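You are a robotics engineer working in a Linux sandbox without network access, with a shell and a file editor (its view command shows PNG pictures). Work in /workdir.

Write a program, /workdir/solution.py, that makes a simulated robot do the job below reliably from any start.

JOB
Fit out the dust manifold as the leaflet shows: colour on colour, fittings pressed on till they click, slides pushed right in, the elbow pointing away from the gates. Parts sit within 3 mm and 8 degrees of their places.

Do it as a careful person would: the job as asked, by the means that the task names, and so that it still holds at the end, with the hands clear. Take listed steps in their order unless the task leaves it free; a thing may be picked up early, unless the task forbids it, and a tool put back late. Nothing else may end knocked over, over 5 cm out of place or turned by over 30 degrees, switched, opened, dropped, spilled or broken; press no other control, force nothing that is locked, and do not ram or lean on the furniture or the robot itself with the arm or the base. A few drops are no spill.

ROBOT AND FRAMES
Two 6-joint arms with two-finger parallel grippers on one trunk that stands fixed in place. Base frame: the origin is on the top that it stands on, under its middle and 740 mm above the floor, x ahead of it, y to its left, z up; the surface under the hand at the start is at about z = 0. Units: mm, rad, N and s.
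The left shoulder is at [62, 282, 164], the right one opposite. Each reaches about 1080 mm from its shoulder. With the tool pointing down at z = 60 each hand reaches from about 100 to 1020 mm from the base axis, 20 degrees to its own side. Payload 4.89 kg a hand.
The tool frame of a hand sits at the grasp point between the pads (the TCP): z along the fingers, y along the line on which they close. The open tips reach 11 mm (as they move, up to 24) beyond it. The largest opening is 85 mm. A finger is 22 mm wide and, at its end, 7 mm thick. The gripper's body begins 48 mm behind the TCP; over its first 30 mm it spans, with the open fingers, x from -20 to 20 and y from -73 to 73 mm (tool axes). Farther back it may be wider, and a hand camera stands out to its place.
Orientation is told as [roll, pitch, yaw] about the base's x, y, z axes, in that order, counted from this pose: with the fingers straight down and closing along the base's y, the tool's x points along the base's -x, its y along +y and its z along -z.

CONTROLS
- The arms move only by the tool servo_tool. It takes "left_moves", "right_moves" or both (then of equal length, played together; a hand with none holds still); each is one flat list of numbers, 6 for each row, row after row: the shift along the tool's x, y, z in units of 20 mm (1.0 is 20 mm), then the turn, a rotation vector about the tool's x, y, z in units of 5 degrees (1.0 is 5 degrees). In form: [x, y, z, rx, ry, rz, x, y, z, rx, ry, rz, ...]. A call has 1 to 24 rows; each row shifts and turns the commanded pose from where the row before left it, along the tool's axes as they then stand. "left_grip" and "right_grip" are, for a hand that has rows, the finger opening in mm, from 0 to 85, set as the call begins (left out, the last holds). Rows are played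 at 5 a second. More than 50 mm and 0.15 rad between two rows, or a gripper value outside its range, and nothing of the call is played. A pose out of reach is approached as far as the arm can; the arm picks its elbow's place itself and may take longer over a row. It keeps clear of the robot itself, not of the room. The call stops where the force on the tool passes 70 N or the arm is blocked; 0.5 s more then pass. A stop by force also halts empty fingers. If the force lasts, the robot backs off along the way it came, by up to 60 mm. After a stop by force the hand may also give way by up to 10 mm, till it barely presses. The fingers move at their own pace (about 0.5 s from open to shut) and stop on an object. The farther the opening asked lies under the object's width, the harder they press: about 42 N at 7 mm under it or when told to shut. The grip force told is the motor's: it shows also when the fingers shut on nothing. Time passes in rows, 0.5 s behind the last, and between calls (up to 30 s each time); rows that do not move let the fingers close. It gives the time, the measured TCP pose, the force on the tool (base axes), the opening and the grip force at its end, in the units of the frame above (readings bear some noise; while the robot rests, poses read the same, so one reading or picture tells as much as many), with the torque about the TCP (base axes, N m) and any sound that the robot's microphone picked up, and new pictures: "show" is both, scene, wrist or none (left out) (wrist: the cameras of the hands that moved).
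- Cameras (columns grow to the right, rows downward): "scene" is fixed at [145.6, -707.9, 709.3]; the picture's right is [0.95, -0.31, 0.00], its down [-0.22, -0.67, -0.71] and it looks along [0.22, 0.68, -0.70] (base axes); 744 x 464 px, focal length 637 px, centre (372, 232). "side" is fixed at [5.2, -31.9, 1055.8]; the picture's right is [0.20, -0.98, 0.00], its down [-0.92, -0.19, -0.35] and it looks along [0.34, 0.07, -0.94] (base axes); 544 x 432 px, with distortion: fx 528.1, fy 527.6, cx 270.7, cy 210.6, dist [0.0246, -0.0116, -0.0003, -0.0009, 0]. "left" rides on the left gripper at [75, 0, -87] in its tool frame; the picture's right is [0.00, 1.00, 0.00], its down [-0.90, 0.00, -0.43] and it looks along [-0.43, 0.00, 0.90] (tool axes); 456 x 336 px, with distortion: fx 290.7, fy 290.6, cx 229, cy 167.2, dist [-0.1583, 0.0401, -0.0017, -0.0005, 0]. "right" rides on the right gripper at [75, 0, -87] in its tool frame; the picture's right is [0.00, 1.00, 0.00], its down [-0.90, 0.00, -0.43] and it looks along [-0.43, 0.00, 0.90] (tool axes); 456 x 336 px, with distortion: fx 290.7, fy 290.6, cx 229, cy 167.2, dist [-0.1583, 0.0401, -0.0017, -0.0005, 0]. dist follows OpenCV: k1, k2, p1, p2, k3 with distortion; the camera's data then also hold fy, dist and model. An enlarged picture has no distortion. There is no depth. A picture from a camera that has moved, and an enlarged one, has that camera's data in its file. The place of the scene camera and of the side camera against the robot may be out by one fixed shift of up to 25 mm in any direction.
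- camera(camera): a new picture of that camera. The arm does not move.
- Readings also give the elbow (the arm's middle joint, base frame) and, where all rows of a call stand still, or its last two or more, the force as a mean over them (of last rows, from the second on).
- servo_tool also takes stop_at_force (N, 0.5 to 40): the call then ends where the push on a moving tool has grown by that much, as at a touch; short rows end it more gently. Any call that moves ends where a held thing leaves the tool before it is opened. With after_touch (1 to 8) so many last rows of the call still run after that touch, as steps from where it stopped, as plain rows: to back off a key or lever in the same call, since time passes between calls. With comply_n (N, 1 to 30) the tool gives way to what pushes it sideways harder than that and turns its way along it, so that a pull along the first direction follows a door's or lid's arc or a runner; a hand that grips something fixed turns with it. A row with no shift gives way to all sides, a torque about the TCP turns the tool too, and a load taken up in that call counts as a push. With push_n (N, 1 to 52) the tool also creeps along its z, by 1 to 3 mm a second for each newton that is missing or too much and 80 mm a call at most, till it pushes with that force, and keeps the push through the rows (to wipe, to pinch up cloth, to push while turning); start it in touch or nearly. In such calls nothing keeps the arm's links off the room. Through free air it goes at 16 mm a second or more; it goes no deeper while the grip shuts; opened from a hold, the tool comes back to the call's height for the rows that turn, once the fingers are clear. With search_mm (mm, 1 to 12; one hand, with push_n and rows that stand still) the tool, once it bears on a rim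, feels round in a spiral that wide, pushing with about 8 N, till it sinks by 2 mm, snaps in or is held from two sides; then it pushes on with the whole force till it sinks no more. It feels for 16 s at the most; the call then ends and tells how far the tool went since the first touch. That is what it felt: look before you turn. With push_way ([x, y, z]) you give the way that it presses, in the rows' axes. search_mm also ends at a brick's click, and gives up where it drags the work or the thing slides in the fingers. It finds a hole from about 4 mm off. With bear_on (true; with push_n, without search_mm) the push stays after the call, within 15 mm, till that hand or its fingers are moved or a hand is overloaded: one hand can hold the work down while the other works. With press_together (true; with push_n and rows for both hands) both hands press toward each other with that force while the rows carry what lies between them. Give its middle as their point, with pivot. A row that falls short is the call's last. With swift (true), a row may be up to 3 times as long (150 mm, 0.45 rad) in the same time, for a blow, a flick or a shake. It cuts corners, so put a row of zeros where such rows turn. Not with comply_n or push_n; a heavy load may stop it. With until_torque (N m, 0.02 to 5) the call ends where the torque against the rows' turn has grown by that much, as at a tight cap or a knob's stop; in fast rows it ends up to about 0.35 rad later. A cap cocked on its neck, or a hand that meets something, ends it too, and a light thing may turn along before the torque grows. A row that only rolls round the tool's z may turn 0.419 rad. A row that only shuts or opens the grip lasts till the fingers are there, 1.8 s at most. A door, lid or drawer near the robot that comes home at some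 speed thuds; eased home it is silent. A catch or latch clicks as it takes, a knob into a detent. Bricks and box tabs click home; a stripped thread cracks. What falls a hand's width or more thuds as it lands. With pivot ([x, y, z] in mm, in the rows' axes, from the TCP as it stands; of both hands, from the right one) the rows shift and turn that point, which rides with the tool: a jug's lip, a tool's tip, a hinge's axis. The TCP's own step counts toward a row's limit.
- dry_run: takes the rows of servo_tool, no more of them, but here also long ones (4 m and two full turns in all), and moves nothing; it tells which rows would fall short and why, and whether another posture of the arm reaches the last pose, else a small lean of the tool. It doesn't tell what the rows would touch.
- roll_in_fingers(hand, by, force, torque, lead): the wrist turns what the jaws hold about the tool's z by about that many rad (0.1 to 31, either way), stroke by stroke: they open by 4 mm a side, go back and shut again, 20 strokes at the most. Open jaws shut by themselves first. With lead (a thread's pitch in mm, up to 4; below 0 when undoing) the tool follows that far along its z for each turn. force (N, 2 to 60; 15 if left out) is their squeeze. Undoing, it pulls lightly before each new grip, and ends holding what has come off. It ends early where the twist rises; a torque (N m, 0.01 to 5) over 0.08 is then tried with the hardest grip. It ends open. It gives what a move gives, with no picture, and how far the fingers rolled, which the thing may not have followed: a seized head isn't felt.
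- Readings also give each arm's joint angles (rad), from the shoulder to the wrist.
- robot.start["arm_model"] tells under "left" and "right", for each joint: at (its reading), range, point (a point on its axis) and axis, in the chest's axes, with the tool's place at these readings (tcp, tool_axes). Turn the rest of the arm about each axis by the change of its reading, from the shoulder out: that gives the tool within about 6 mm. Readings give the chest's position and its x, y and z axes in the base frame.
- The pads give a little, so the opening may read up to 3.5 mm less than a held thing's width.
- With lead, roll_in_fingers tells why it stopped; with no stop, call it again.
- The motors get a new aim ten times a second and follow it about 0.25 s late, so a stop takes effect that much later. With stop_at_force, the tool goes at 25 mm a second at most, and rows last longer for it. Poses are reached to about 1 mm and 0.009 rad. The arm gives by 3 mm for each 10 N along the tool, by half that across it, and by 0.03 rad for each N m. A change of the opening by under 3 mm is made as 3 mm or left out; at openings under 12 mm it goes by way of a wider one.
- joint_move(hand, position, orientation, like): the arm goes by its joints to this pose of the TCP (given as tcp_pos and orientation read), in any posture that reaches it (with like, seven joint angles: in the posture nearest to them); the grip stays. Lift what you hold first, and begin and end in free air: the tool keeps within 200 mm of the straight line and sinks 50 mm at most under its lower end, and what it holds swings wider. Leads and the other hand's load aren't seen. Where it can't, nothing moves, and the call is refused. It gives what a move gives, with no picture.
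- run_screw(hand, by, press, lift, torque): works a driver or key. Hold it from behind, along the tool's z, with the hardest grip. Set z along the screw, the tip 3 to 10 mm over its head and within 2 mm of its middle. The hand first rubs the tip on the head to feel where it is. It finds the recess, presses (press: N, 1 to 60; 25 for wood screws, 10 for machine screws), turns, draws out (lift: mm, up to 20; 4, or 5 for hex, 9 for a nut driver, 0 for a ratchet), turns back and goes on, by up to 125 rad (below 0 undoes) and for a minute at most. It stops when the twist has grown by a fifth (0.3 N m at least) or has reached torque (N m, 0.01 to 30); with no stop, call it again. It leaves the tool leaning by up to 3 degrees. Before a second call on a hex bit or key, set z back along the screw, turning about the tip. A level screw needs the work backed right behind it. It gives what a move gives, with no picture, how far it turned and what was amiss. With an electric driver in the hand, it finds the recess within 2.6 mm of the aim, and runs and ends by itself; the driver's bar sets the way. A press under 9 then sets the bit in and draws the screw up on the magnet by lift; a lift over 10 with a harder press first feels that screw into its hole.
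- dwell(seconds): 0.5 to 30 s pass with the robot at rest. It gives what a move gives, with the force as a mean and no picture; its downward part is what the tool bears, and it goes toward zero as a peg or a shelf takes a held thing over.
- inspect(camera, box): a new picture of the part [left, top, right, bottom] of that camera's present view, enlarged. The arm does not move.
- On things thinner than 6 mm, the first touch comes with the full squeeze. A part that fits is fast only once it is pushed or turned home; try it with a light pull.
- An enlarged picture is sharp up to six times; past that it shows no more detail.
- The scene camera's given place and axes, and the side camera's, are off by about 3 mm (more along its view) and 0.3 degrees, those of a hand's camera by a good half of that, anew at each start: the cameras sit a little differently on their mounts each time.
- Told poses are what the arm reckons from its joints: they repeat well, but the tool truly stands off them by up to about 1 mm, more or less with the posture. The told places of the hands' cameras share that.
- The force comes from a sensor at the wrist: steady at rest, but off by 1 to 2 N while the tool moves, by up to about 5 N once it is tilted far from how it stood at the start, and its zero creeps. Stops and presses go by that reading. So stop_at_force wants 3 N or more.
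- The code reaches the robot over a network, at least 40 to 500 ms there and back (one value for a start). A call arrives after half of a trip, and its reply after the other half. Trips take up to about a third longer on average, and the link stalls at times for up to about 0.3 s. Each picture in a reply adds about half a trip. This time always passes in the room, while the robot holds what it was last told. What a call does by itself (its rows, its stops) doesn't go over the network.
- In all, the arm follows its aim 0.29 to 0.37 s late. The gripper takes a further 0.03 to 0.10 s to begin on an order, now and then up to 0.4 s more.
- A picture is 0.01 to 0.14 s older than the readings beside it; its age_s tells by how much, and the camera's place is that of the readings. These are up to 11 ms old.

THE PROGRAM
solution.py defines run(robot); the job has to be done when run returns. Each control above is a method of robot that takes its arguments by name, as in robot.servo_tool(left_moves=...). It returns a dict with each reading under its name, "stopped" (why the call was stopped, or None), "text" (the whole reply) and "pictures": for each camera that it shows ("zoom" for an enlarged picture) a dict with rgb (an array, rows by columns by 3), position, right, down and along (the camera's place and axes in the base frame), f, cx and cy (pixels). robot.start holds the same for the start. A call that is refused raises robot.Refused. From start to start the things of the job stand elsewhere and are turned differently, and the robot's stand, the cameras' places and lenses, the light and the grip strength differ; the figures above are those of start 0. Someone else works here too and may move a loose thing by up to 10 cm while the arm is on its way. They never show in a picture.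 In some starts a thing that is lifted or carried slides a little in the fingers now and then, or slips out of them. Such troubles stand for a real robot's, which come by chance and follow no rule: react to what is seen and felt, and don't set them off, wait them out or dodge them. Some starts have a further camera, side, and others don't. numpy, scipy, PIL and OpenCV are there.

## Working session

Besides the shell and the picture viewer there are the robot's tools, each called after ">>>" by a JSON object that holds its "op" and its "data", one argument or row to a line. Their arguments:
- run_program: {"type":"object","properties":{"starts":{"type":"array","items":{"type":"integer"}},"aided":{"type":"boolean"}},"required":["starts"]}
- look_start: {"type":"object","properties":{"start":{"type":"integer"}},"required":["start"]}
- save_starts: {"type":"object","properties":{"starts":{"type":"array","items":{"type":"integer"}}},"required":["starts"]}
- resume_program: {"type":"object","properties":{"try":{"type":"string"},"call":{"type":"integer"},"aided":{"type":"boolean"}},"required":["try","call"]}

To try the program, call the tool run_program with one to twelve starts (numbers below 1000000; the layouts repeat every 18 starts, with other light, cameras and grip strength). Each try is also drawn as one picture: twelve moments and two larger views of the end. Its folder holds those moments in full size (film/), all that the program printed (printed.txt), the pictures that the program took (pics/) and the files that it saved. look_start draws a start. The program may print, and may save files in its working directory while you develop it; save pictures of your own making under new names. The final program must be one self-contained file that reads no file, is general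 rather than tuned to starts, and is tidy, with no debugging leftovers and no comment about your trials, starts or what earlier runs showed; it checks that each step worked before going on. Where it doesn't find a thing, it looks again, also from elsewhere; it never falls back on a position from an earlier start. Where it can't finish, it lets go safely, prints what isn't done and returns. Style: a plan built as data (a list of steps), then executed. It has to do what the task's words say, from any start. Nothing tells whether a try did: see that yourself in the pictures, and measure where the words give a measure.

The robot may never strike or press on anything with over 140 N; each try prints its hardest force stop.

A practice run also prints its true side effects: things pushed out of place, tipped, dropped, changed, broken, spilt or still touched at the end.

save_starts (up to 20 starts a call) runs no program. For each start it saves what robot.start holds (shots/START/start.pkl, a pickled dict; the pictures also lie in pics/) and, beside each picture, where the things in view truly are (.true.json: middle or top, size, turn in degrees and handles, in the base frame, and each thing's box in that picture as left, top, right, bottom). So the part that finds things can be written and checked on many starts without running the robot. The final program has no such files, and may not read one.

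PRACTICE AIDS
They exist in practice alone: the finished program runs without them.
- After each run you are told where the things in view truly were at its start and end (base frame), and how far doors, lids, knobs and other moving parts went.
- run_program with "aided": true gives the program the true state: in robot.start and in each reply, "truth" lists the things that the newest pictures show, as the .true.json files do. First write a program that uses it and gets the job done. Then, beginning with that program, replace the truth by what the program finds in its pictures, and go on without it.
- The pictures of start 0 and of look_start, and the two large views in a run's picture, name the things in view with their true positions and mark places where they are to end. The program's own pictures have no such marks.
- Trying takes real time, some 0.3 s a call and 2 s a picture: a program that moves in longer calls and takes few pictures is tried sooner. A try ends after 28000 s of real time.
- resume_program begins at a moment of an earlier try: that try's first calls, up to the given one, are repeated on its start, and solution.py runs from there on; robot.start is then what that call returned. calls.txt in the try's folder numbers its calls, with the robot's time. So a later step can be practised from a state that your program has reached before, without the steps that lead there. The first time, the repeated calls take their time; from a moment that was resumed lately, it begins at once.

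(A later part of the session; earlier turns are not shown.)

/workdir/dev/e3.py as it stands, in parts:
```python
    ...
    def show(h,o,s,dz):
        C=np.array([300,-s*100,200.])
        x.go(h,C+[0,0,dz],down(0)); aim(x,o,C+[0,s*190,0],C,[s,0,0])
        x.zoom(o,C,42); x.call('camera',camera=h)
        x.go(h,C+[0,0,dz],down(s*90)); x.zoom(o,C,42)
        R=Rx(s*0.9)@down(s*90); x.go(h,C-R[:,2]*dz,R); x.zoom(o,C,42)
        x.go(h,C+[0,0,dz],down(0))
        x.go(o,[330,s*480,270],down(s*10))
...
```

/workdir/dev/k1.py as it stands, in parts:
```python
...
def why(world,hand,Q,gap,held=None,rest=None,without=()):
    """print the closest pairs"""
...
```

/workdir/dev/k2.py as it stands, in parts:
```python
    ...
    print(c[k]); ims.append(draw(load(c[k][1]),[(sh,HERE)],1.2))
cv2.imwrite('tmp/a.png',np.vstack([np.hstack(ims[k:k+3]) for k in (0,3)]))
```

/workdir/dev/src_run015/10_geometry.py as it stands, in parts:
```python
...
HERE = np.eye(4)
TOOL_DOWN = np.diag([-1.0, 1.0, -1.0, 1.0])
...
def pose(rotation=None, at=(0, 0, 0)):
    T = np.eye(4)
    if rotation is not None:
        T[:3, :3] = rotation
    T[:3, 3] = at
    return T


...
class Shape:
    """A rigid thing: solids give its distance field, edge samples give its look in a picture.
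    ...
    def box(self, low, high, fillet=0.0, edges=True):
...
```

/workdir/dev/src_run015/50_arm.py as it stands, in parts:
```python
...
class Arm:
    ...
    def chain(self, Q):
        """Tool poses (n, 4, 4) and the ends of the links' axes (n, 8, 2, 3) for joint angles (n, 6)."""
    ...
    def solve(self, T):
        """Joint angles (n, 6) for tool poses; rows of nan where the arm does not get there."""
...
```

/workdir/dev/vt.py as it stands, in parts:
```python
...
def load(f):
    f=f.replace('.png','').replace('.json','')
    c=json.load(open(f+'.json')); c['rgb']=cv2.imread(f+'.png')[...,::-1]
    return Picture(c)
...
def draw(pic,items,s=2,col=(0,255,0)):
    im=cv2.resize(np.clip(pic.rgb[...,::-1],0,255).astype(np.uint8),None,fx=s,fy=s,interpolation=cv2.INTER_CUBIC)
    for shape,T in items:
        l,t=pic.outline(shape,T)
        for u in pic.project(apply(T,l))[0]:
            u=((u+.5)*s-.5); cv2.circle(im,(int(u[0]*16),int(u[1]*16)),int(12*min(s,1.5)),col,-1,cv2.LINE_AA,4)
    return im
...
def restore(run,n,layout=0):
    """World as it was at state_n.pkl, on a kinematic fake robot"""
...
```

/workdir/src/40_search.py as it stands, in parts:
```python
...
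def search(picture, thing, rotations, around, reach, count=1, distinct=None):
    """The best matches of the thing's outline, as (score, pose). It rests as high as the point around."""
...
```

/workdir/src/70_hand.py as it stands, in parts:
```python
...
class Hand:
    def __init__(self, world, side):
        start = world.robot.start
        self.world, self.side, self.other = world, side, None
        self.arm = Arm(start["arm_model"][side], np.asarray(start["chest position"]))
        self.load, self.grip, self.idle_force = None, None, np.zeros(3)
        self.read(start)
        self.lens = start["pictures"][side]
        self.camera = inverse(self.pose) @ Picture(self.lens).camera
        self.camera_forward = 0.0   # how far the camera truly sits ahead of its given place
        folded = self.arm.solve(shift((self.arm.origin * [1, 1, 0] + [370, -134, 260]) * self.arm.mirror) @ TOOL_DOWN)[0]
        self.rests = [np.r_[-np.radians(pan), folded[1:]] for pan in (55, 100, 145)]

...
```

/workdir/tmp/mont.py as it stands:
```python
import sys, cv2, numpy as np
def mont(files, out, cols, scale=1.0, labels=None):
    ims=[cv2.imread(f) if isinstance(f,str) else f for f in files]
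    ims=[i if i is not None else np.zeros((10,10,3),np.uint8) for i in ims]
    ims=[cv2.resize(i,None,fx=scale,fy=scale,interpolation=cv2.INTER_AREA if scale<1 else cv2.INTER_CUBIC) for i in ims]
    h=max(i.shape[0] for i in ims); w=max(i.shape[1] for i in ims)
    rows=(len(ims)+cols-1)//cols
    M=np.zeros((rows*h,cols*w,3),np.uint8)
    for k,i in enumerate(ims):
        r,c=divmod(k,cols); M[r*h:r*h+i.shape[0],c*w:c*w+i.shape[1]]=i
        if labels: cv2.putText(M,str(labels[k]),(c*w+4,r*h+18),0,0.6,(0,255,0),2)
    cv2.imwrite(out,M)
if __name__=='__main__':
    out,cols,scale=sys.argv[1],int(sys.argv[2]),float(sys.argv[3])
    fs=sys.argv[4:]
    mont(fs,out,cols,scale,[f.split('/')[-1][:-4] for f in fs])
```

>>> {"op": "run_program", "data": {
  "starts": [43,29,30,31,32,33,34,35,19,22]
}}

```text
start 43: the program ran to its end; ended at 774 s after 490 calls; force stops 0; side effects: none; picture: runs/019_start43/film.png
truly, at the start (base frame, mm): manifold base middle [243.0, 8.0, 37.0], turned -146.0 degrees; gate slide middle [187.0, -215.0, 29.0], turned -90.0 degrees; gate slide middle [298.0, -203.0, 29.0], turned -132.0 degrees; gate slide middle [396.0, -205.0, 23.0], turned 97.0 degrees; red blast gate middle [278.0, 280.0, 29.0], turned -86.0 degrees; red hose cuff middle [415.0, 374.0, 30.0], turned -80.0 degrees; yellow blast gate middle [366.0, 286.0, 29.0], turned -86.0 degrees; yellow hose cuff middle [42.0, 290.0, 25.0], turned 29.0 degrees; blue blast gate middle [188.0, 233.0, 29.0], turned -91.0 degrees; blue hose cuff middle [328.0, 381.0, 34.0], turned 138.0 degrees; outlet elbow middle [390.0, -296.0, 29.0], turned -102.0 degrees; blanking cap middle [193.0, -275.0, 18.0], turned -79.0 degrees; blanking cap middle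 [275.0, -305.0, 18.0], turned -90.0 degrees; leaflet middle [549.0, 76.0, 133.0], turned -90.0 degrees; gate board middle [276.0, 325.0, 5.0], turned -86.0 degrees; slide board middle [275.0, -260.0, 9.0], turned -90.0 degrees
truly, at the end (base frame, mm): manifold base middle [244.0, 7.0, 37.0], turned -146.0 degrees; gate slide middle [294.0, 96.0, 90.0], turned -147.0 degrees; gate slide middle [143.0, -5.0, 90.0], turned -146.0 degrees; gate slide middle [219.0, 46.0, 90.0], turned -147.0 degrees; red blast gate middle [299.0, 87.0, 82.0], turned -147.0 degrees; red hose cuff middle [299.0, 87.0, 114.0], turned -129.0 degrees; yellow blast gate middle [224.0, 37.0, 82.0], turned -147.0 degrees; yellow hose cuff middle [224.0, 37.0, 114.0], turned 29.0 degrees; blue blast gate middle [150.0, -13.0, 82.0], turned -146.0 degrees; blue hose cuff middle [150.0, -13.0, 114.0], turned 132.0 degrees; outlet elbow middle [276.0, -41.0, 96.0], turned -147.0 degrees; blanking cap middle [196.0, -83.0, 71.0], turned -47.0 degrees; blanking cap middle [346.0, 17.0, 71.0], turned -99.0 degrees; gate board middle [276.0, 325.0, 5.0], turned -86.0 degrees
red gate's slide: the slide 2 does not enter its slot
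red gate's slide: the slide 2 does not enter its slot
yellow gate's slide: cannot make out the slide 3 in the fingers
yellow gate's slide: cannot make out the slide 3 in the fingers
yellow gate's slide: no way to pass the slide 1 on
yellow gate's slide: no way to pass the slide 1 on

start 29: the program ran to its end; ended at 729 s after 487 calls; force stops 0; side effects: none; picture: runs/019_start29/film.png
truly, at the start (base frame, mm): manifold base middle [402.0, 14.0, 37.0], turned -74.0 degrees; gate slide middle [287.0, -215.0, 29.0], turned -90.0 degrees; gate slide middle [375.0, -215.0, 29.0], turned -90.0 degrees; gate slide middle [463.0, -215.0, 29.0], turned -90.0 degrees; red blast gate middle [341.0, 296.0, 29.0], turned -179.0 degrees; red hose cuff middle [504.0, 414.0, 29.0], turned -150.0 degrees; yellow blast gate middle [516.0, 303.0, 25.0], turned -93.0 degrees; yellow hose cuff middle [234.0, 341.0, 30.0], turned 41.0 degrees; blue blast gate middle [254.0, 238.0, 27.0], turned -175.0 degrees; blue hose cuff middle [429.0, 377.0, 34.0], turned -147.0 degrees; outlet elbow middle [459.0, -367.0, 24.0], turned 11.0 degrees; blanking cap middle [287.0, -305.0, 18.0], turned -90.0 degrees; blanking cap middle [375.0, -305.0, 18.0], turned -90.0 degrees; leaflet middle [648.0, 17.0, 133.0], turned -92.0 degrees; slide board middle [375.0, -260.0, 9.0], turned -90.0 degrees; gate board middle [375.0, 320.0, 5.0], turned -90.0 degrees
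truly, at the end (base frame, mm): manifold base middle [402.0, 14.0, 37.0], turned -74.0 degrees; gate slide middle [334.0, 87.0, 90.0], turned -74.0 degrees; gate slide middle [358.0, 1.0, 90.0], turned -74.0 degrees; gate slide middle [382.0, -85.0, 90.0], turned -75.0 degrees; red blast gate middle [343.0, 91.0, 82.0], turned -74.0 degrees; red hose cuff middle [343.0, 91.0, 114.0], turned 155.0 degrees; yellow blast gate middle [368.0, 4.0, 82.0], turned -74.0 degrees; yellow hose cuff middle [368.0, 4.0, 114.0], turned -102.0 degrees; blue blast gate middle [392.0, -83.0, 82.0], turned -75.0 degrees; blue hose cuff middle [392.0, -83.0, 114.0], turned 142.0 degrees; outlet elbow middle [458.0, 29.0, 96.0], turned -77.0 degrees; blanking cap middle [473.0, -60.0, 71.0], turned -66.0 degrees; blanking cap middle [424.0, 113.0, 71.0], turned -73.0 degrees; gate board middle [375.0, 320.0, 5.0], turned -90.0 degrees
right cap: the fingers met something beside the cap 1
right cap: the cap 1 is not where it was
red gate's slide: no way to pass the slide 1 on
red gate's slide: no way to pass the slide 1 on
yellow gate's slide: the slide 2 does not enter its slot
yellow gate's slide: the slide 2 does not enter its slot

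start 30: the program ran to its end; ended at 785 s after 422 calls; force stops 0; side effects: none; picture: runs/019_start30/film.png
truly, at the start (base frame, mm): manifold base middle [288.0, 22.0, 37.0], turned 11.0 degrees; gate slide middle [230.0, -265.0, 29.0], turned 134.0 degrees; gate slide middle [331.0, -213.0, 22.0], turned 24.0 degrees; gate slide middle [447.0, -213.0, 22.0], turned -39.0 degrees; red blast gate middle [334.0, 220.0, 29.0], turned -94.0 degrees; red hose cuff middle [452.0, 336.0, 34.0], turned -69.0 degrees; yellow blast gate middle [422.0, 213.0, 29.0], turned -94.0 degrees; yellow hose cuff middle [135.0, 296.0, 25.0], turned 115.0 degrees; blue blast gate middle [238.0, 244.0, 29.0], turned -86.0 degrees; blue hose cuff middle [343.0, 342.0, 34.0], turned 2.0 degrees; outlet elbow middle [456.0, -390.0, 26.0], turned -64.0 degrees; blanking cap middle [246.0, -351.0, 18.0], turned -86.0 degrees; blanking cap middle [333.0, -345.0, 18.0], turned -86.0 degrees; leaflet middle [595.0, -20.0, 133.0], turned -90.0 degrees; slide board middle [330.0, -300.0, 9.0], turned -86.0 degrees; gate board middle [337.0, 265.0, 5.0], turned -94.0 degrees
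truly, at the end (base frame, mm): manifold base middle [287.0, 22.0, 37.0], turned 11.0 degrees; gate slide middle [385.0, -7.0, 90.0], turned 11.0 degrees; gate slide middle [208.0, -40.0, 90.0], turned 11.0 degrees; gate slide middle [296.0, -23.0, 90.0], turned 11.0 degrees; red blast gate middle [205.0, -30.0, 82.0], turned 11.0 degrees; red hose cuff middle [205.0, -30.0, 114.0], turned -118.0 degrees; yellow blast gate middle [294.0, -14.0, 82.0], turned 11.0 degrees; yellow hose cuff middle [294.0, -14.0, 114.0], turned 126.0 degrees; blue blast gate middle [382.0, 3.0, 82.0], turned 11.0 degrees; blue hose cuff middle [382.0, 3.0, 114.0], turned -63.0 degrees; outlet elbow middle [277.0, 79.0, 96.0], turned 9.0 degrees; blanking cap middle [367.0, 86.0, 71.0], turned -8.0 degrees; blanking cap middle [190.0, 52.0, 71.0], turned -39.0 degrees; slide board middle [330.0, -300.0, 9.0], turned -86.0 degrees
elbow: the elbow is not where it was
elbow: the elbow is not in its place

start 31: the program ran to its end; ended at 711 s after 403 calls; force stops 0; side effects: none; picture: runs/019_start31/film.png
truly, at the start (base frame, mm): manifold base middle [327.0, -94.0, 37.0], turned -83.0 degrees; gate slide middle [237.0, -315.0, 29.0], turned -90.0 degrees; gate slide middle [325.0, -315.0, 29.0], turned -90.0 degrees; gate slide middle [413.0, -315.0, 29.0], turned -90.0 degrees; red blast gate middle [325.0, 175.0, 29.0], turned -90.0 degrees; red hose cuff middle [462.0, 252.0, 31.0], turned 120.0 degrees; yellow blast gate middle [422.0, 149.0, 29.0], turned -55.0 degrees; yellow hose cuff middle [141.0, 283.0, 25.0], turned -36.0 degrees; blue blast gate middle [224.0, 136.0, 29.0], turned -29.0 degrees; blue hose cuff middle [278.0, 324.0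, 30.0], turned 89.0 degrees; outlet elbow middle [484.0, -415.0, 23.0], turned -25.0 degrees; blanking cap middle [260.0, -398.0, 18.0], turned -94.0 degrees; blanking cap middle [325.0, -405.0, 18.0], turned -90.0 degrees; leaflet middle [598.0, -119.0, 133.0], turned -88.0 degrees; gate board middle [325.0, 220.0, 5.0], turned -90.0 degrees; slide board middle [325.0, -360.0, 9.0], turned -90.0 degrees
truly, at the end (base frame, mm): manifold base middle [327.0, -94.0, 37.0], turned -83.0 degrees; gate slide middle [270.0, -10.0, 90.0], turned -83.0 degrees; gate slide middle [281.0, -100.0, 90.0], turned -83.0 degrees; gate slide middle [293.0, -188.0, 90.0], turned -83.0 degrees; red blast gate middle [280.0, -9.0, 82.0], turned -83.0 degrees; red hose cuff middle [280.0, -9.0, 114.0], turned 101.0 degrees; yellow blast gate middle [292.0, -98.0, 82.0], turned -83.0 degrees; yellow hose cuff middle [292.0, -98.0, 114.0], turned -96.0 degrees; blue blast gate middle [303.0, -188.0, 82.0], turned -83.0 degrees; blue hose cuff middle [303.0, -188.0, 114.0], turned -24.0 degrees; outlet elbow middle [385.0, -87.0, 96.0], turned -83.0 degrees; blanking cap middle [386.0, -177.0, 71.0], turned -147.0 degrees; blanking cap middle [364.0, 1.0, 71.0], turned -55.0 degrees; slide board middle [325.0, -360.0, 9.0], turned -90.0 degrees
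elbow: the elbow is not in its place

start 32: the program ran to its end; ended at 782 s after 406 calls; force stops 0; side effects: none; picture: runs/019_start32/film.png
truly, at the start (base frame, mm): manifold base middle [299.0, -97.0, 37.0], turned -11.0 degrees; gate slide middle [258.0, -350.0, 29.0], turned -97.0 degrees; gate slide middle [344.0, -358.0, 29.0], turned 55.0 degrees; gate slide middle [433.0, -370.0, 29.0], turned -97.0 degrees; red blast gate middle [325.0, 125.0, 29.0], turned -90.0 degrees; red hose cuff middle [408.0, 253.0, 34.0], turned 39.0 degrees; yellow blast gate middle [461.0, 138.0, 27.0], turned -109.0 degrees; blue blast gate middle [204.0, 74.0, 26.0], turned 123.0 degrees; blue hose cuff middle [271.0, 251.0, 34.0], turned -36.0 degrees; outlet elbow middle [461.0, -479.0, 28.0], turned -19.0 degrees; blanking cap middle [248.0, -440.0, 18.0], turned -97.0 degrees; blanking cap middle [336.0, -450.0, 18.0], turned -97.0 degrees; leaflet middle [606.0, -104.0, 133.0], turned -89.0 degrees; gate board middle [325.0, 170.0, 5.0], turned -90.0 degrees; slide board middle [341.0, -405.0, 9.0], turned -97.0 degrees
truly, at the end (base frame, mm): manifold base middle [299.0, -97.0, 37.0], turned -11.0 degrees; gate slide middle [202.0, -125.0, 90.0], turned -12.0 degrees; gate slide middle [379.0, -160.0, 90.0], turned -11.0 degrees; gate slide middle [290.0, -142.0, 90.0], turned -11.0 degrees; red blast gate middle [204.0, -114.0, 82.0], turned -12.0 degrees; red hose cuff middle [204.0, -114.0, 114.0], turned -24.0 degrees; yellow blast gate middle [292.0, -132.0, 82.0], turned -12.0 degrees; yellow hose cuff middle [292.0, -132.0, 114.0], turned 3.0 degrees; blue blast gate middle [381.0, -150.0, 82.0], turned -12.0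 degrees; blue hose cuff middle [381.0, -150.0, 114.0], turned -82.0 degrees; outlet elbow middle [311.0, -40.0, 96.0], turned -10.0 degrees; blanking cap middle [397.0, -68.0, 71.0], turned -132.0 degrees; blanking cap middle [221.0, -32.0, 71.0], turned -33.0 degrees; slide board middle [341.0, -405.0, 9.0], turned -97.0 degrees

start 33: the program ran to its end; ended at 703 s after 401 calls; force stops 0; side effects: none; picture: runs/019_start33/film.png
truly, at the start (base frame, mm): manifold base middle [304.0, -85.0, 37.0], turned -77.0 degrees; gate slide middle [187.0, -315.0, 29.0], turned -90.0 degrees; gate slide middle [275.0, -315.0, 29.0], turned -90.0 degrees; gate slide middle [363.0, -315.0, 29.0], turned -90.0 degrees; red blast gate middle [274.0, 188.0, 29.0], turned 32.0 degrees; red hose cuff middle [348.0, 282.0, 34.0], turned 145.0 degrees; yellow blast gate middle [396.0, 175.0, 29.0], turned 161.0 degrees; yellow hose cuff middle [-19.0, 185.0, 25.0], turned -87.0 degrees; blue blast gate middle [173.0, 148.0, 29.0], turned -178.0 degrees; blue hose cuff middle [275.0, 265.0, 34.0], turned -90.0 degrees; outlet elbow middle [438.0, -449.0, 25.0], turned 4.0 degrees; blanking cap middle [229.0, -386.0, 18.0], turned -53.0 degrees; blanking cap middle [316.0, -401.0, 18.0], turned 170.0 degrees; leaflet middle [542.0, -124.0, 133.0], turned -92.0 degrees; gate board middle [275.0, 220.0, 5.0], turned -90.0 degrees; slide board middle [275.0, -360.0, 9.0], turned -90.0 degrees
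truly, at the end (base frame, mm): manifold base middle [304.0, -85.0, 37.0], turned -77.0 degrees; gate slide middle [278.0, -182.0, 90.0], turned -78.0 degrees; gate slide middle [239.0, -7.0, 90.0], turned -78.0 degrees; gate slide middle [259.0, -95.0, 90.0], turned -77.0 degrees; red blast gate middle [249.0, -5.0, 82.0], turned -78.0 degrees; red hose cuff middle [249.0, -5.0, 114.0], turned 92.0 degrees; yellow blast gate middle [269.0, -92.0, 82.0], turned -78.0 degrees; yellow hose cuff middle [269.0, -92.0, 114.0], turned -44.0 degrees; blue blast gate middle [288.0, -180.0, 82.0], turned -78.0 degrees; blue hose cuff middle [288.0, -180.0, 114.0], turned -137.0 degrees; outlet elbow middle [360.0, -72.0, 96.0], turned -77.0 degrees; blanking cap middle [370.0, -162.0, 71.0], turned -152.0 degrees; blanking cap middle [331.0, 14.0, 71.0], turned -135.0 degrees; slide board middle [275.0, -360.0, 9.0], turned -90.0 degrees
left cap: the fingers did not close on the cap 2

start 34: the program ran to its end; ended at 780 s after 423 calls; force stops 2, the hardest at 70 N; side effects: none; picture: runs/019_start34/film.png
truly, at the start (base frame, mm): manifold base middle [364.0, -15.0, 37.0], turned -118.0 degrees; gate slide middle [283.0, -252.0, 29.0], turned -97.0 degrees; gate slide middle [385.0, -239.0, 26.0], turned -63.0 degrees; gate slide middle [503.0, -267.0, 19.0], turned 3.0 degrees; red blast gate middle [375.0, 225.0, 29.0], turned -90.0 degrees; red hose cuff middle [461.0, 379.0, 30.0], turned -17.0 degrees; yellow blast gate middle [463.0, 225.0, 29.0], turned -90.0 degrees; yellow hose cuff middle [123.0, 185.0, 25.0], turned -51.0 degrees; blue blast gate middle [285.0, 247.0, 29.0], turned 95.0 degrees; blue hose cuff middle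 [300.0, 346.0, 34.0], turned 85.0 degrees; outlet elbow middle [453.0, -367.0, 30.0], turned -55.0 degrees; blanking cap middle [273.0, -341.0, 18.0], turned -97.0 degrees; blanking cap middle [363.0, -323.0, 18.0], turned 101.0 degrees; slide board middle [365.0, -307.0, 9.0], turned -97.0 degrees; gate board middle [375.0, 270.0, 5.0], turned -90.0 degrees; leaflet middle [648.0, 19.0, 133.0], turned -93.0 degrees
truly, at the end (base frame, mm): manifold base middle [365.0, -15.0, 37.0], turned -118.0 degrees; gate slide middle [324.0, 7.0, 90.0], turned -118.0 degrees; gate slide middle [367.0, 85.0, 90.0], turned -118.0 degrees; gate slide middle [503.0, -267.0, 19.0], turned 3.0 degrees; red blast gate middle [377.0, 81.0, 82.0], turned -119.0 degrees; red hose cuff middle [461.0, 379.0, 30.0], turned -17.0 degrees; yellow blast gate middle [334.0, 2.0, 82.0], turned -118.0 degrees; yellow hose cuff middle [123.0, 185.0, 25.0], turned -51.0 degrees; blue blast gate middle [291.0, -77.0, 82.0], turned -119.0 degrees; blue hose cuff middle [300.0, 346.0, 34.0], turned 85.0 degrees; outlet elbow middle [416.0, -43.0, 96.0], turned -118.0 degrees; blanking cap middle [365.0, -117.0, 71.0], turned -56.0 degrees; blanking cap middle [450.0, 41.0, 71.0], turned 117.0 degrees; slide board middle [365.0, -307.0, 9.0], turned -97.0 degrees
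nnot get at the slide 1
blue gate's slide: the fingers cannot get at the slide 1
blue gate's slide: the fingers cannot get at the slide 1
blue gate's slide: the fingers cannot get at the slide 1
blue gate's slide: the fingers cannot get at the slide 1
blue gate's slide: the fingers cannot get at the slide 1
Stopped, gave up on the blue gate's slide. Not done: blue gate's slide, red cuff, yellow c

start 35: the program ran to its end; ended at 769 s after 479 calls; force stops 0; side effects: none; picture: runs/019_start35/film.png
truly, at the start (base frame, mm): manifold base middle [244.0, -51.0, 37.0], turned 177.0 degrees; gate slide middle [187.0, -315.0, 29.0], turned -90.0 degrees; gate slide middle [276.0, -254.0, 17.0], turned -92.0 degrees; gate slide middle [399.0, -288.0, 22.0], turned 94.0 degrees; red blast gate middle [294.0, 144.0, 29.0], turned 44.0 degrees; red hose cuff middle [355.0, 245.0, 34.0], turned -2.0 degrees; yellow blast gate middle [388.0, 134.0, 27.0], turned -4.0 degrees; yellow hose cuff middle [56.0, 166.0, 25.0], turned 130.0 degrees; blue blast gate middle [184.0, 148.0, 29.0], turned -7.0 degrees; blue hose cuff middle [357.0, 326.0, 30.0], turned -117.0 degrees; outlet elbow middle [407.0, -444.0, 27.0], turned -2.0 degrees; blanking cap middle [205.0, -396.0, 18.0], turned -122.0 degrees; blanking cap middle [275.0, -405.0, 18.0], turned -90.0 degrees; leaflet middle [559.0, -97.0, 133.0], turned -90.0 degrees; slide board middle [275.0, -360.0, 9.0], turned -90.0 degrees; gate board middle [275.0, 220.0, 5.0], turned -90.0 degrees
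truly, at the end (base frame, mm): manifold base middle [244.0, -53.0, 37.0], turned 177.0 degrees; gate slide middle [156.0, -2.0, 90.0], turned 177.0 degrees; gate slide middle [336.0, -12.0, 90.0], turned 177.0 degrees; gate slide middle [247.0, -7.0, 90.0], turned 177.0 degrees; red blast gate middle [336.0, -22.0, 82.0], turned 177.0 degrees; red hose cuff middle [336.0, -22.0, 114.0], turned 11.0 degrees; yellow blast gate middle [246.0, -17.0, 82.0], turned 177.0 degrees; yellow hose cuff middle [246.0, -17.0, 114.0], turned 101.0 degrees; blue blast gate middle [156.0, -12.0, 82.0], turned 177.0 degrees; blue hose cuff middle [156.0, -12.0, 114.0], turned -107.0 degrees; outlet elbow middle [240.0, -111.0, 96.0], turned 176.0 degrees; blanking cap middle [151.0, -96.0, 71.0], turned -97.0 degrees; blanking cap middle [331.0, -106.0, 71.0], turned -32.0 degrees; slide board middle [275.0, -360.0, 9.0], turned -90.0 degrees
red gate's slide: the slide 3 does not enter its slot
blue gate's slide: cannot make out the slide 1 in the fingers
blue gate's slide: the slide 1 does not enter its slot
blue gate's slide: the fingers did not close on the slide 1
blue gate's slide: the slide 1 is not where it was
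red cuff: the red cuff slipped out of the fingers

start 19: the program ran to its end; ended at 727 s after 371 calls; force stops 0; side effects: none; picture: runs/019_start19/film.png
truly, at the start (base frame, mm): manifold base middle [261.0, -15.0, 37.0], turned -86.0 degrees; gate slide middle [186.0, -238.0, 29.0], turned -97.0 degrees; gate slide middle [274.0, -249.0, 29.0], turned -97.0 degrees; gate slide middle [361.0, -260.0, 29.0], turned -97.0 degrees; red blast gate middle [285.0, 225.0, 29.0], turned -94.0 degrees; red hose cuff middle [371.0, 342.0, 34.0], turned 79.0 degrees; yellow blast gate middle [394.0, 215.0, 29.0], turned 102.0 degrees; yellow hose cuff middle [107.0, 285.0, 25.0], turned 20.0 degrees; blue blast gate middle [163.0, 212.0, 29.0], turned 41.0 degrees; blue hose cuff middle [279.0, 359.0, 34.0], turned -13.0 degrees; outlet elbow middle [358.0, -406.0, 27.0], turned -62.0 degrees; blanking cap middle [200.0, -306.0, 18.0], turned -108.0 degrees; blanking cap middle [263.0, -339.0, 18.0], turned -97.0 degrees; leaflet middle [542.0, -13.0, 133.0], turned -90.0 degrees; gate board middle [288.0, 270.0, 5.0], turned -94.0 degrees; slide board middle [269.0, -294.0, 9.0], turned -97.0 degrees
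truly, at the end (base frame, mm): manifold base middle [261.0, -15.0, 37.0], turned -86.0 degrees; gate slide middle [209.0, 71.0, 90.0], turned -86.0 degrees; gate slide middle [214.0, -18.0, 90.0], turned -87.0 degrees; gate slide middle [221.0, -108.0, 90.0], turned -86.0 degrees; red blast gate middle [219.0, 72.0, 82.0], turned -87.0 degrees; red hose cuff middle [219.0, 72.0, 114.0], turned -3.0 degrees; yellow blast gate middle [225.0, -17.0, 82.0], turned -86.0 degrees; yellow hose cuff middle [225.0, -17.0, 114.0], turned -23.0 degrees; blue blast gate middle [231.0, -107.0, 82.0], turned -86.0 degrees; blue hose cuff middle [231.0, -107.0, 114.0], turned -117.0 degrees; outlet elbow middle [319.0, -11.0, 96.0], turned -87.0 degrees; blanking cap middle [315.0, -102.0, 71.0], turned -75.0 degrees; blanking cap middle [303.0, 78.0, 71.0], turned -18.0 degrees
elbow: the elbow slipped out of the fingers

start 22: the program ran to its end; ended at 523 s after 348 calls; force stops 0; side effects: none; picture: runs/019_start22/film.png
truly, at the start (base frame, mm): manifold base middle [342.0, -64.0, 37.0], turned -12.0 degrees; gate slide middle [295.0, -257.0, 29.0], turned -96.0 degrees; gate slide middle [383.0, -267.0, 29.0], turned -96.0 degrees; gate slide middle [470.0, -277.0, 29.0], turned -96.0 degrees; red blast gate middle [379.0, 161.0, 25.0], turned 11.0 degrees; red hose cuff middle [490.0, 378.0, 29.0], turned 52.0 degrees; yellow blast gate middle [463.0, 225.0, 29.0], turned -90.0 degrees; yellow hose cuff middle [201.0, 336.0, 25.0], turned -89.0 degrees; blue blast gate middle [283.0, 216.0, 29.0], turned 31.0 degrees; blue hose cuff middle [375.0, 315.0, 34.0], turned -90.0 degrees; outlet elbow middle [475.0, -388.0, 30.0], turned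 -161.0 degrees; blanking cap middle [286.0, -347.0, 18.0], turned -96.0 degrees; blanking cap middle [384.0, -349.0, 18.0], turned -47.0 degrees; gate board middle [375.0, 270.0, 5.0], turned -90.0 degrees; slide board middle [378.0, -312.0, 9.0], turned -96.0 degrees; leaflet middle [640.0, -59.0, 133.0], turned -90.0 degrees
truly, at the end (base frame, mm): manifold base middle [343.0, -64.0, 37.0], turned -12.0 degrees; gate slide middle [333.0, -109.0, 90.0], turned -12.0 degrees; gate slide middle [421.0, -128.0, 90.0], turned -12.0 degrees; gate slide middle [245.0, -91.0, 90.0], turned -12.0 degrees; red blast gate middle [247.0, -81.0, 82.0], turned -12.0 degrees; red hose cuff middle [247.0, -81.0, 114.0], turned 53.0 degrees; yellow blast gate middle [335.0, -99.0, 82.0], turned -12.0 degrees; yellow hose cuff middle [335.0, -99.0, 114.0], turned 30.0 degrees; blue blast gate middle [423.0, -118.0, 82.0], turned -12.0 degrees; blue hose cuff middle [423.0, -118.0, 114.0], turned -86.0 degrees; outlet elbow middle [354.0, -7.0, 96.0], turned -12.0 degrees; blanking cap middle [440.0, -35.0, 71.0], turned -49.0 degrees; blanking cap middle [264.0, 1.0, 71.0], turned -14.0 degrees; slide board middle [378.0, -312.0, 9.0], turned -96.0 degrees
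```

```bash
cd /workdir
cat > dev/show.sh <<'EOF'
#!/bin/bash
# show.sh RUN PATTERN BEFORE AFTER [N]
grep -n -m${5:-1} "$2" -B$3 -A$4 runs/$1/log.txt | grep -v "plan_meeting: none" | sed -E 's/push_way: \[[^]]*\]//; s/^[0-9]+[-:] *//; s/_moves//; s/ \([0-9.]+s\)//; s/; the commanded pose.*//; s/\{.camera.: .(left|right).(, .box.*)?\}/\1/; s/the force on the tool changed by as much as was asked/touch/; s/  +/ /g' | cut -c1-${W:-210}
EOF
chmod +x dev/show.sh; grep -v "^ \|^==" runs/019_start34/log.txt | uniq -c; W=330 dev/show.sh 019_start34 "70 N\|force on the tool pass\|blocked" 7 5 2
```

```text
      1 yellow gate: the yellow gate is not where it was
      3 red gate's slide: the slide 3 does not enter its slot
      1 yellow gate's slide: the right hand did not arrive: stopped in row 9 (right hand): the arm was blocked (hand on something outside); the commanded pose is now the measured one
      1 yellow gate's slide: the right hand did not arrive: stopped in row 3 (right hand): the arm was blocked; the commanded pose is now the measured one
      2 yellow gate's slide: the right hand did not arrive: stopped in row 3 (right hand): the force on the tool passed its limit at 70 N (the readings are from after the stop); the commanded pose is now the measured one
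      1 yellow gate's slide: the slide 2 does not enter its slot
      9 blue gate's slide: the fingers cannot get at the slide 1
      1 Stopped, gave up on the blue gate's slide. Not done: blue gate's slide, red cuff, yellow cuff, blue cuff.
#344 pic106 inspect right 
> refit: red gate 0.80 [376.3 81.2 62.8] yaw -118.5 tilt 0.0 moved [ 0.1 -0.2 0.4] 0.1deg
> refit: slide 3 0.78 [350. 94.9 79.1] yaw -118.5 tilt 0.0 moved [-0.2 -0.4 0. ] 0.0deg
> check_place: slide 3 proud False [0. 0. 0.]
== STEP yellow gate's slide
> choose_grasp: slide 2 left pitch 15 w 28 cost 3808 [ -0. -16.4 31.1] yaw 90.0 tilt 165.0
#345 t626.6 {right: 24} -> [355.0, -417.4, 85.6] [0.743, 0.541, -0.033] F[0.4, 1.9, -2.7] gap 40.9 
#346 t630.0 {right: 24} -> [328.3, -471.1, 70.2] [0.904, 1.065, -0.688] F[0.0, 0.3, -3.3] gap 40.9 [the right wrist leant on something, up to 54 N, hardest press of base, trunk or arm so far: 36 N, stops so far: 1, stopped in row 9 (right hand): the arm was blocked (hand on something outside)
yellow gate's slide: the right hand did not arrive: stopped in row 9 (right hand): the arm was blocked (hand on something outside)
#347 t632.3 {seconds: 1.5} -> [328.3, -470.9, 70.3] [0.904, 1.065, -0.688] F[0.0, -0.1, -3.3] gap 40.9 [hardest press of base, trunk or arm so far: 36 N, stops so far: 1]
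#348 t635.6 {right: 5, stop_at_force: 15} -> [323.3, -528.1, 88.6] [0.904, 1.065, -0.688] F[0.5, -0.2, -2.7] gap 40.9 [hardest press of base, trunk or arm so far: 36 N, stops so far: 1]
== STEP yellow gate's slide
> choose_grasp: slide 2 left pitch 15 w 28 cost 3125 [ -0. -16.4 31.1] yaw 90.0 tilt 165.0
#349 t637.1 {right: 16} -> [318.1, -547.9, 90.9] [0.819, 1.028, -0.798] F[-0.1, 0.8, -2.1] gap 40.9 [the right wrist leant on something, up to 80 N, hardest press of base, trunk or arm so far: 51 N, stops so far: 2, stopped in row 3 (right hand): the arm was blocked
```

```bash
cd /workdir && grep -n "#33[0-9] t\|#34[0-9] t\|#35[0-9] t" runs/019_start34/log.txt | grep -v push_n | sed -E 's/^[0-9]+: *//; s/_moves//; s/\[?(the right wrist|hardest|"stopped).*//' | cut -c1-130 | tail -22; grep -n "refit: leaflet\|leaflet" runs/019_start34/log.txt | head -3; python3 - <<'EOF'
import pickle,glob,numpy as np
np.set_printoptions(suppress=True,precision=2)
st=pickle.load(open(sorted(glob.glob('/workdir/runs/019_start34/state_3*.pkl'))[-1],'rb')); print(st['leaflet'][0], st['slide 1'][0])
EOF
ls runs/019_start34/film runs/019_start34/state*| tr '\n' ' ' | sed 's#runs/019_start34/##g'
```

```text
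#334 t603.3 {right: 4} -> [286.7, 129.8, 118.8] [-0.004, 0.262, 2.641] F[-0.6, -0.3, -0.4] gap 28.1 
#336 t605.0 {right: 1} -> [287.6, 128.9, 110.3] [-0.005, 0.262, 2.63] F[-1.1, -0.8, -0.7] gap 28.1 
#337 t606.1 {right: 1} -> [287.9, 129.0, 110.3] [-0.005, 0.262, 2.639] F[-0.7, -0.1, -1.1] gap 28.1 
#338 t608.4 {right: 7, stop_at_force: 3.5} -> [298.7, 122.6, 110.3] [-0.005, 0.262, 2.639] F[-0.7, -0.4, -1.6] gap 28.1 
#339 t611.3 {right: 10, comply_n: 2.5, stop_at_force: 6} -> [332.4, 104.7, 110.2] [-0.005, 0.262, 2.639] F[-1.1, -0.2, -0.5] gap 2
#342 t616.5 {right: 1, right_grip: 41.1} -> [335.5, 102.6, 110.7] [-0.005, 0.262, 2.639] F[-0.4, -0.6, -1.1] gap 40.9 
#343 t618.2 {right: 4} -> [321.9, 110.4, 172.7] [-0.005, 0.262, 2.639] F[-0.6, -0.6, -1.3] gap 40.9 
#345 t626.6 {right: 24} -> [355.0, -417.4, 85.6] [0.743, 0.541, -0.033] F[0.4, 1.9, -2.7] gap 40.9 
#346 t630.0 {right: 24} -> [328.3, -471.1, 70.2] [0.904, 1.065, -0.688] F[0.0, 0.3, -3.3] gap 40.9 
#347 t632.3 {seconds: 1.5} -> [328.3, -470.9, 70.3] [0.904, 1.065, -0.688] F[0.0, -0.1, -3.3] gap 40.9 
#348 t635.6 {right: 5, stop_at_force: 15} -> [323.3, -528.1, 88.6] [0.904, 1.065, -0.688] F[0.5, -0.2, -2.7] gap 40.9 
#349 t637.1 {right: 16} -> [318.1, -547.9, 90.9] [0.819, 1.028, -0.798] F[-0.1, 0.8, -2.1] gap 40.9 
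#350 t639.4 {seconds: 1.5} -> [318.1, -547.8, 91.2] [0.815, 1.033, -0.801] F[0.3, 0.4, -2.1] gap 40.9 
#351 t642.0 {right: 5, stop_at_force: 15} -> [313.5, -579.9, 102.9] [0.811, 1.033, -0.803] F[0.2, 0.1, -1.5] gap 40.9 
#352 t643.5 {right: 15} -> [306.2, -593.9, 104.4] [0.745, 1.002, -0.887] F[-2.9, 1.3, 9.9] gap 40.9 
#353 t645.8 {seconds: 1.5} -> [307.0, -593.9, 104.8] [0.749, 1.002, -0.885] F[-0.3, -0.3, -2.3] gap 40.9 
#354 t649.1 {right: 6, stop_at_force: 15} -> [298.9, -648.3, 128.7] [0.749, 1.002, -0.883] F[0.3, -0.1, -2.8] gap 40.9 
#355 t650.5 {right: 14} -> [289.5, -661.9, 131.4] [0.68, 0.969, -0.965] F[-0.5, 0.4, -2.6] gap 40.9 
#356 t652.9 {seconds: 1.5} -> [289.5, -662.0, 131.5] [0.684, 0.969, -0.969] F[-0.6, 0.1, -2.5] gap 40.9 
#357 t656.2 {right: 5, stop_at_force: 15} -> [279.5, -714.1, 157.7] [0.684, 0.969, -0.969] F[-0.2, 0.0, -2.4] gap 40.9 
#358 t659.9 {right: 13} -> [-165.5, -742.0, 259.9] [0.007, 0.002, -2.533] F[-0.5, -0.3, -1.4] gap 40.9 
#359 t667.0 {left: 24} -> [458.3, 272.3, 225.3] [0.028, -0.045, -1.103] F[-0.1, -0.4, 0.0] gap 40.9 
[[ -0.02   1.     0.   555.  ]
 [ -1.    -0.02   0.    20.  ]
 [  0.     0.     1.     0.  ]
 [  0.     0.     0.     1.  ]] [[   0.95   -0.04    0.32  499.79]
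 [   0.05    1.     -0.03 -286.26]
 [  -0.32    0.05    0.95    7.16]
 [   0.      0.      0.      1.  ]]
state_108.pkl state_142.pkl state_167.pkl state_175.pkl state_202.pkl state_226.pkl state_259.pkl state_289.pkl state_328.pkl state_344.pkl state_348.pkl state_351.pkl state_354.pkl state_357.pkl state_390.pkl state_412.pkl state_413.pkl state_414.pkl state_415.pkl state_416.pkl state_417.pkl state_418.pkl state_419.pkl state_420.pkl state_65.pkl state_88.pkl  film: 00_0s.png 01_35s.png 02_61s.png 03_103s.png 04_135s.png 05_199s.png 06_247s.png 07_344s.png 08_426s.png 09_588s.png 10_695s.png 11_780s.png 
```

View /workdir/runs/019_start34/film.png

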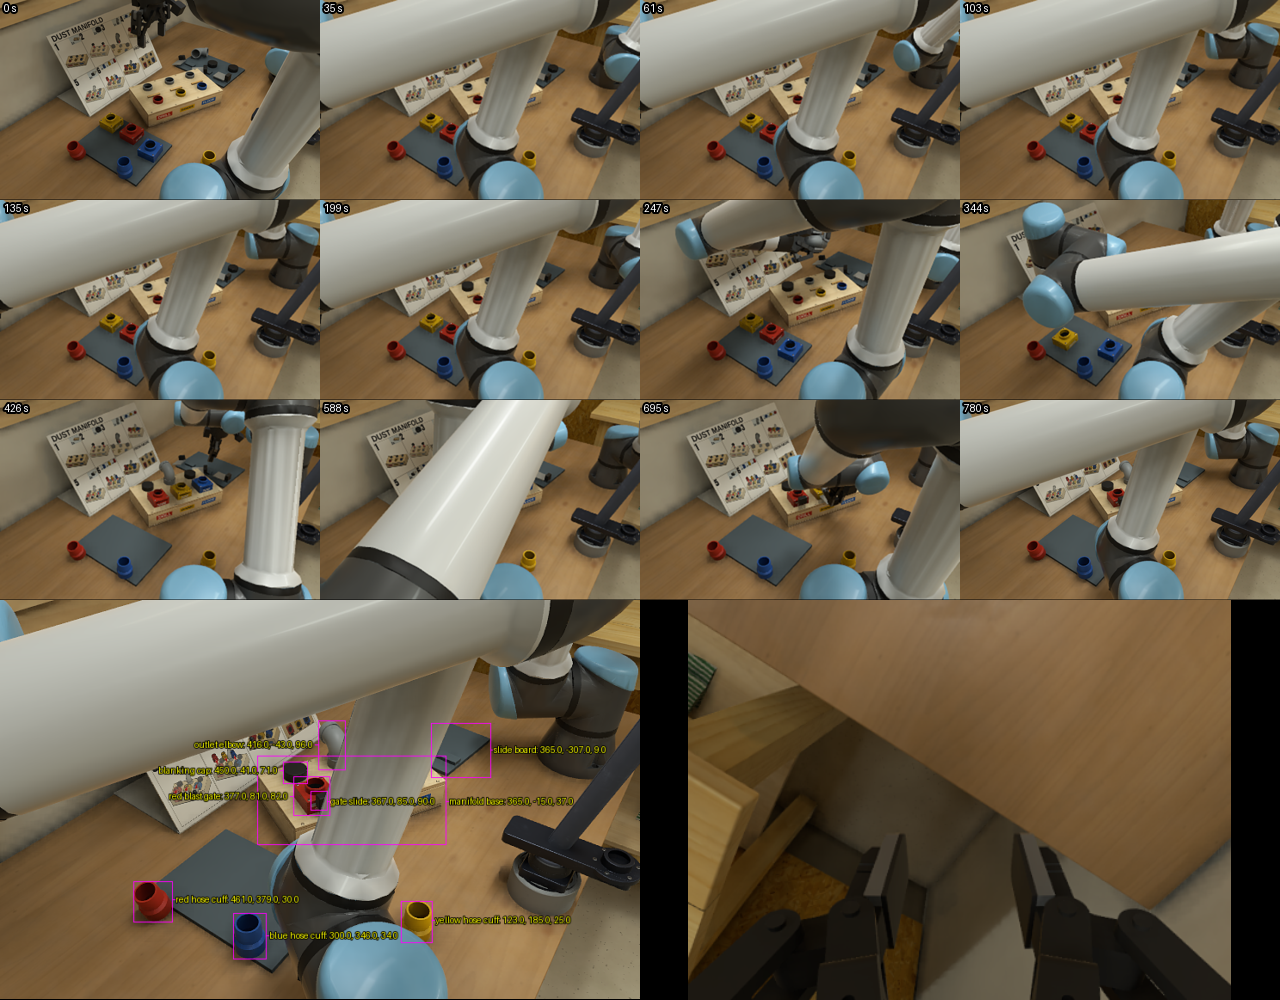

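```bash
cd /workdir && export OMP_NUM_THREADS=1 OPENBLAS_NUM_THREADS=1 && cat > dev/k7.py <<'EOF'
import sys; sys.path.insert(0,'dev')
from k1 import *
w,plan=restore('019_start34',344); h=w.right
P=lambda p,o:pose(Rotation.from_euler('xyz',o).as_matrix(),p)@TOOL_DOWN
for p,o in (([355.0, -417.4, 85.6],[0.743, 0.541, -0.033]),([328.3, -471.1, 70.2],[0.904, 1.065, -0.688]),([318.1, -547.9, 90.9],[0.819, 1.028, -0.798]),([306.2, -593.9, 104.4],[0.745, 1.002, -0.887]),([289.5, -661.9, 131.4],[0.68, 0.969, -0.965]),([279.5, -714.1, 157.7],[0.684, 0.969, -0.969])):
    q=h.arm.solve(P(p,o))[0]; T,l=h.arm.chain(q); print(q.round(2),'w1',l[0,5,0].round(),'w2',l[0,6,0].round(),'w3',l[0,7,0].round(),why(w,h,q,41)[0])
q0=h.arm.solve(P([321.9, 110.4, 172.7],[-0.005, 0.262, 2.639]))[0]; print(q0,h.rests[2])
for q in np.linspace(q0,h.rests[2],9): print(h.arm.chain(q)[0][0,:3,3].round(),why(w,h,q,41,rest=w.left.rests[0])[0])
EOF
python3 dev/k7.py; grep -n "left_moves" runs/019_start34/log.txt | awk -F'#' '{split($2,a," "); if (a[1]<345) l=$0} END{print substr(l,1,140)}'
```

```text
[-0.7  0.1  2.2  1.5  1.3 -0.6] w1 [ 294. -649.  314.] w2 [ 387. -535.  323.] w3 [ 448. -598.  251.] ('things', (np.float64(52.2), 8, 3))
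[-1.2  0.3  2.3  1.4  1.1 -0.3] w1 [ 160. -722.  237.] w2 [ 296. -667.  248.] w3 [ 307. -720.  149.] ('things', (np.float64(39.5), 8, 17))
[-1.3  0.3  2.2  1.3  1.2 -0.3] w1 [ 139. -773.  269.] w2 [ 280. -732.  280.] w3 [ 288. -791.  183.] ('own5', (np.float64(63.4), 8, 39))
[-1.4  0.3  2.1  1.2  1.3 -0.3] w1 [ 121. -801.  291.] w2 [ 265. -768.  302.] w3 [ 271. -832.  208.] ('own5', (np.float64(63.4), 8, 39))
[-1.4  0.3  1.9  1.1  1.3 -0.3] w1 [ 101. -849.  327.] w2 [ 246. -825.  338.] w3 [ 250. -894.  247.] ('own5', (np.float64(63.4), 8, 39))
[-1.5  0.3  1.8  1.   1.3 -0.3] w1 [  90. -897.  353.] w2 [ 236. -878.  364.] w3 [ 238. -946.  273.] ('own5', (np.float64(63.4), 8, 39))
[ 1.   0.3  1.7  2.   1.8 -1.7] [-2.5 -0.3  2.   1.8  1.6 -0. ]
[322. 110. 173.] ('things', (np.float64(51.0), 8, 3))
[498. -58. 190.] ('things', (np.float64(43.4), 8, 3))
[ 583. -275.  205.] ('furn', (np.float64(-31.3), 8, 8))
[ 573. -495.  219.] ('furn', (np.float64(-15.1), 6, 44))
[ 477. -682.  231.] ('own5', (np.float64(62.8), 8, 39))
[ 324. -806.  241.] ('own5', (np.float64(63.1), 8, 39))
[ 144. -854.  249.] ('own5', (np.float64(63.3), 8, 39))
[ -28. -828.  255.] ('own5', (np.float64(63.4), 8, 39))
[-166. -742.  260.] ('own5', (np.float64(63.4), 8, 39))
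459:   #295 t539.8 {left_moves: 22} -> [127.1, 807.3, 261.0] [-0.007, -0.002, 1.742] F[0.3, -1.3, -0.6] gap 40.9 
```

```bash
cd /workdir && export OMP_NUM_THREADS=1 OPENBLAS_NUM_THREADS=1 && cat > dev/k8.py <<'EOF'
import sys; sys.path.insert(0,'dev')
from vt import *
sg=float(sys.argv[1]); c={}
for f in glob.glob('runs/0*/pics/*.json')+glob.glob('shots/*/pics/*.json'):
    if 'true' in f or 'zoom' in f: continue
    j=json.load(open(f))
    if 'along' not in j: continue
    R=np.column_stack([j['right'],j['down'],j['along']]); p=(np.array([280,sg*800,60.])-j['position'])@R
    if p[2]>50:
        off=np.hypot(p[0]/p[2],p[1]/p[2]+.1); k=int(re.search(r'(?:start|shots/)(\d+)',f)[1])
        if off<.6: c[k]=min(c.get(k,(9,'')),(off,f))
ks=sorted(c,key=lambda k:(k%18!=16,c[k][0]))[:9]; ims=[]
sh=Shape(12); sh.box((100,sg*700-100+sg*100,0),(450,sg*700+100+sg*100,200))
for k in ks:
    p=load(c[k][1]); print(k,k%18,c[k],p.eye.round()); im=cv2.resize(draw(p,[(sh,HERE)],1),(500,350)); cv2.putText(im,str(k),(5,25),0,.9,(0,255,255),2); ims.append(im)
ims+=[ims[0]*0]*9
cv2.imwrite('tmp/a.png',np.vstack([np.hstack(ims[k:k+3]) for k in (0,3,6)]))
EOF
python3 dev/k8.py -1
```

```text
34 16 (np.float64(0.43591859519942894), 'runs/019_start34/pics/000_scene.json') [-51. 690. 656.]
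31 13 (np.float64(0.09182707393675356), 'runs/019_start31/pics/000_side.json') [ 191. 1034.  824.]
13 13 (np.float64(0.13491593128046475), 'runs/009_start13/pics/000_side.json') [ 174. 1053.  801.]
43 7 (np.float64(0.141215340145606), 'runs/019_start43/pics/000_side.json') [ -67. 1096.  657.]
20 2 (np.float64(0.19201146254507495), 'runs/017_start20/pics/000_side.json') [-55. 836. 485.]
23 5 (np.float64(0.19889256607311626), 'runs/017_start23/pics/000_scene.json') [ 306. 1014.  911.]
10 10 (np.float64(0.2353766062517949), 'runs/009_start10/pics/000_side.json') [ 209.  826. 1108.]
18 0 (np.float64(0.23559254611731398), 'runs/017_start18/pics/000_side.json') [197. 812. 649.]
19 1 (np.float64(0.24871925163084238), 'runs/019_start19/pics/000_side.json') [184. 741. 652.]
```

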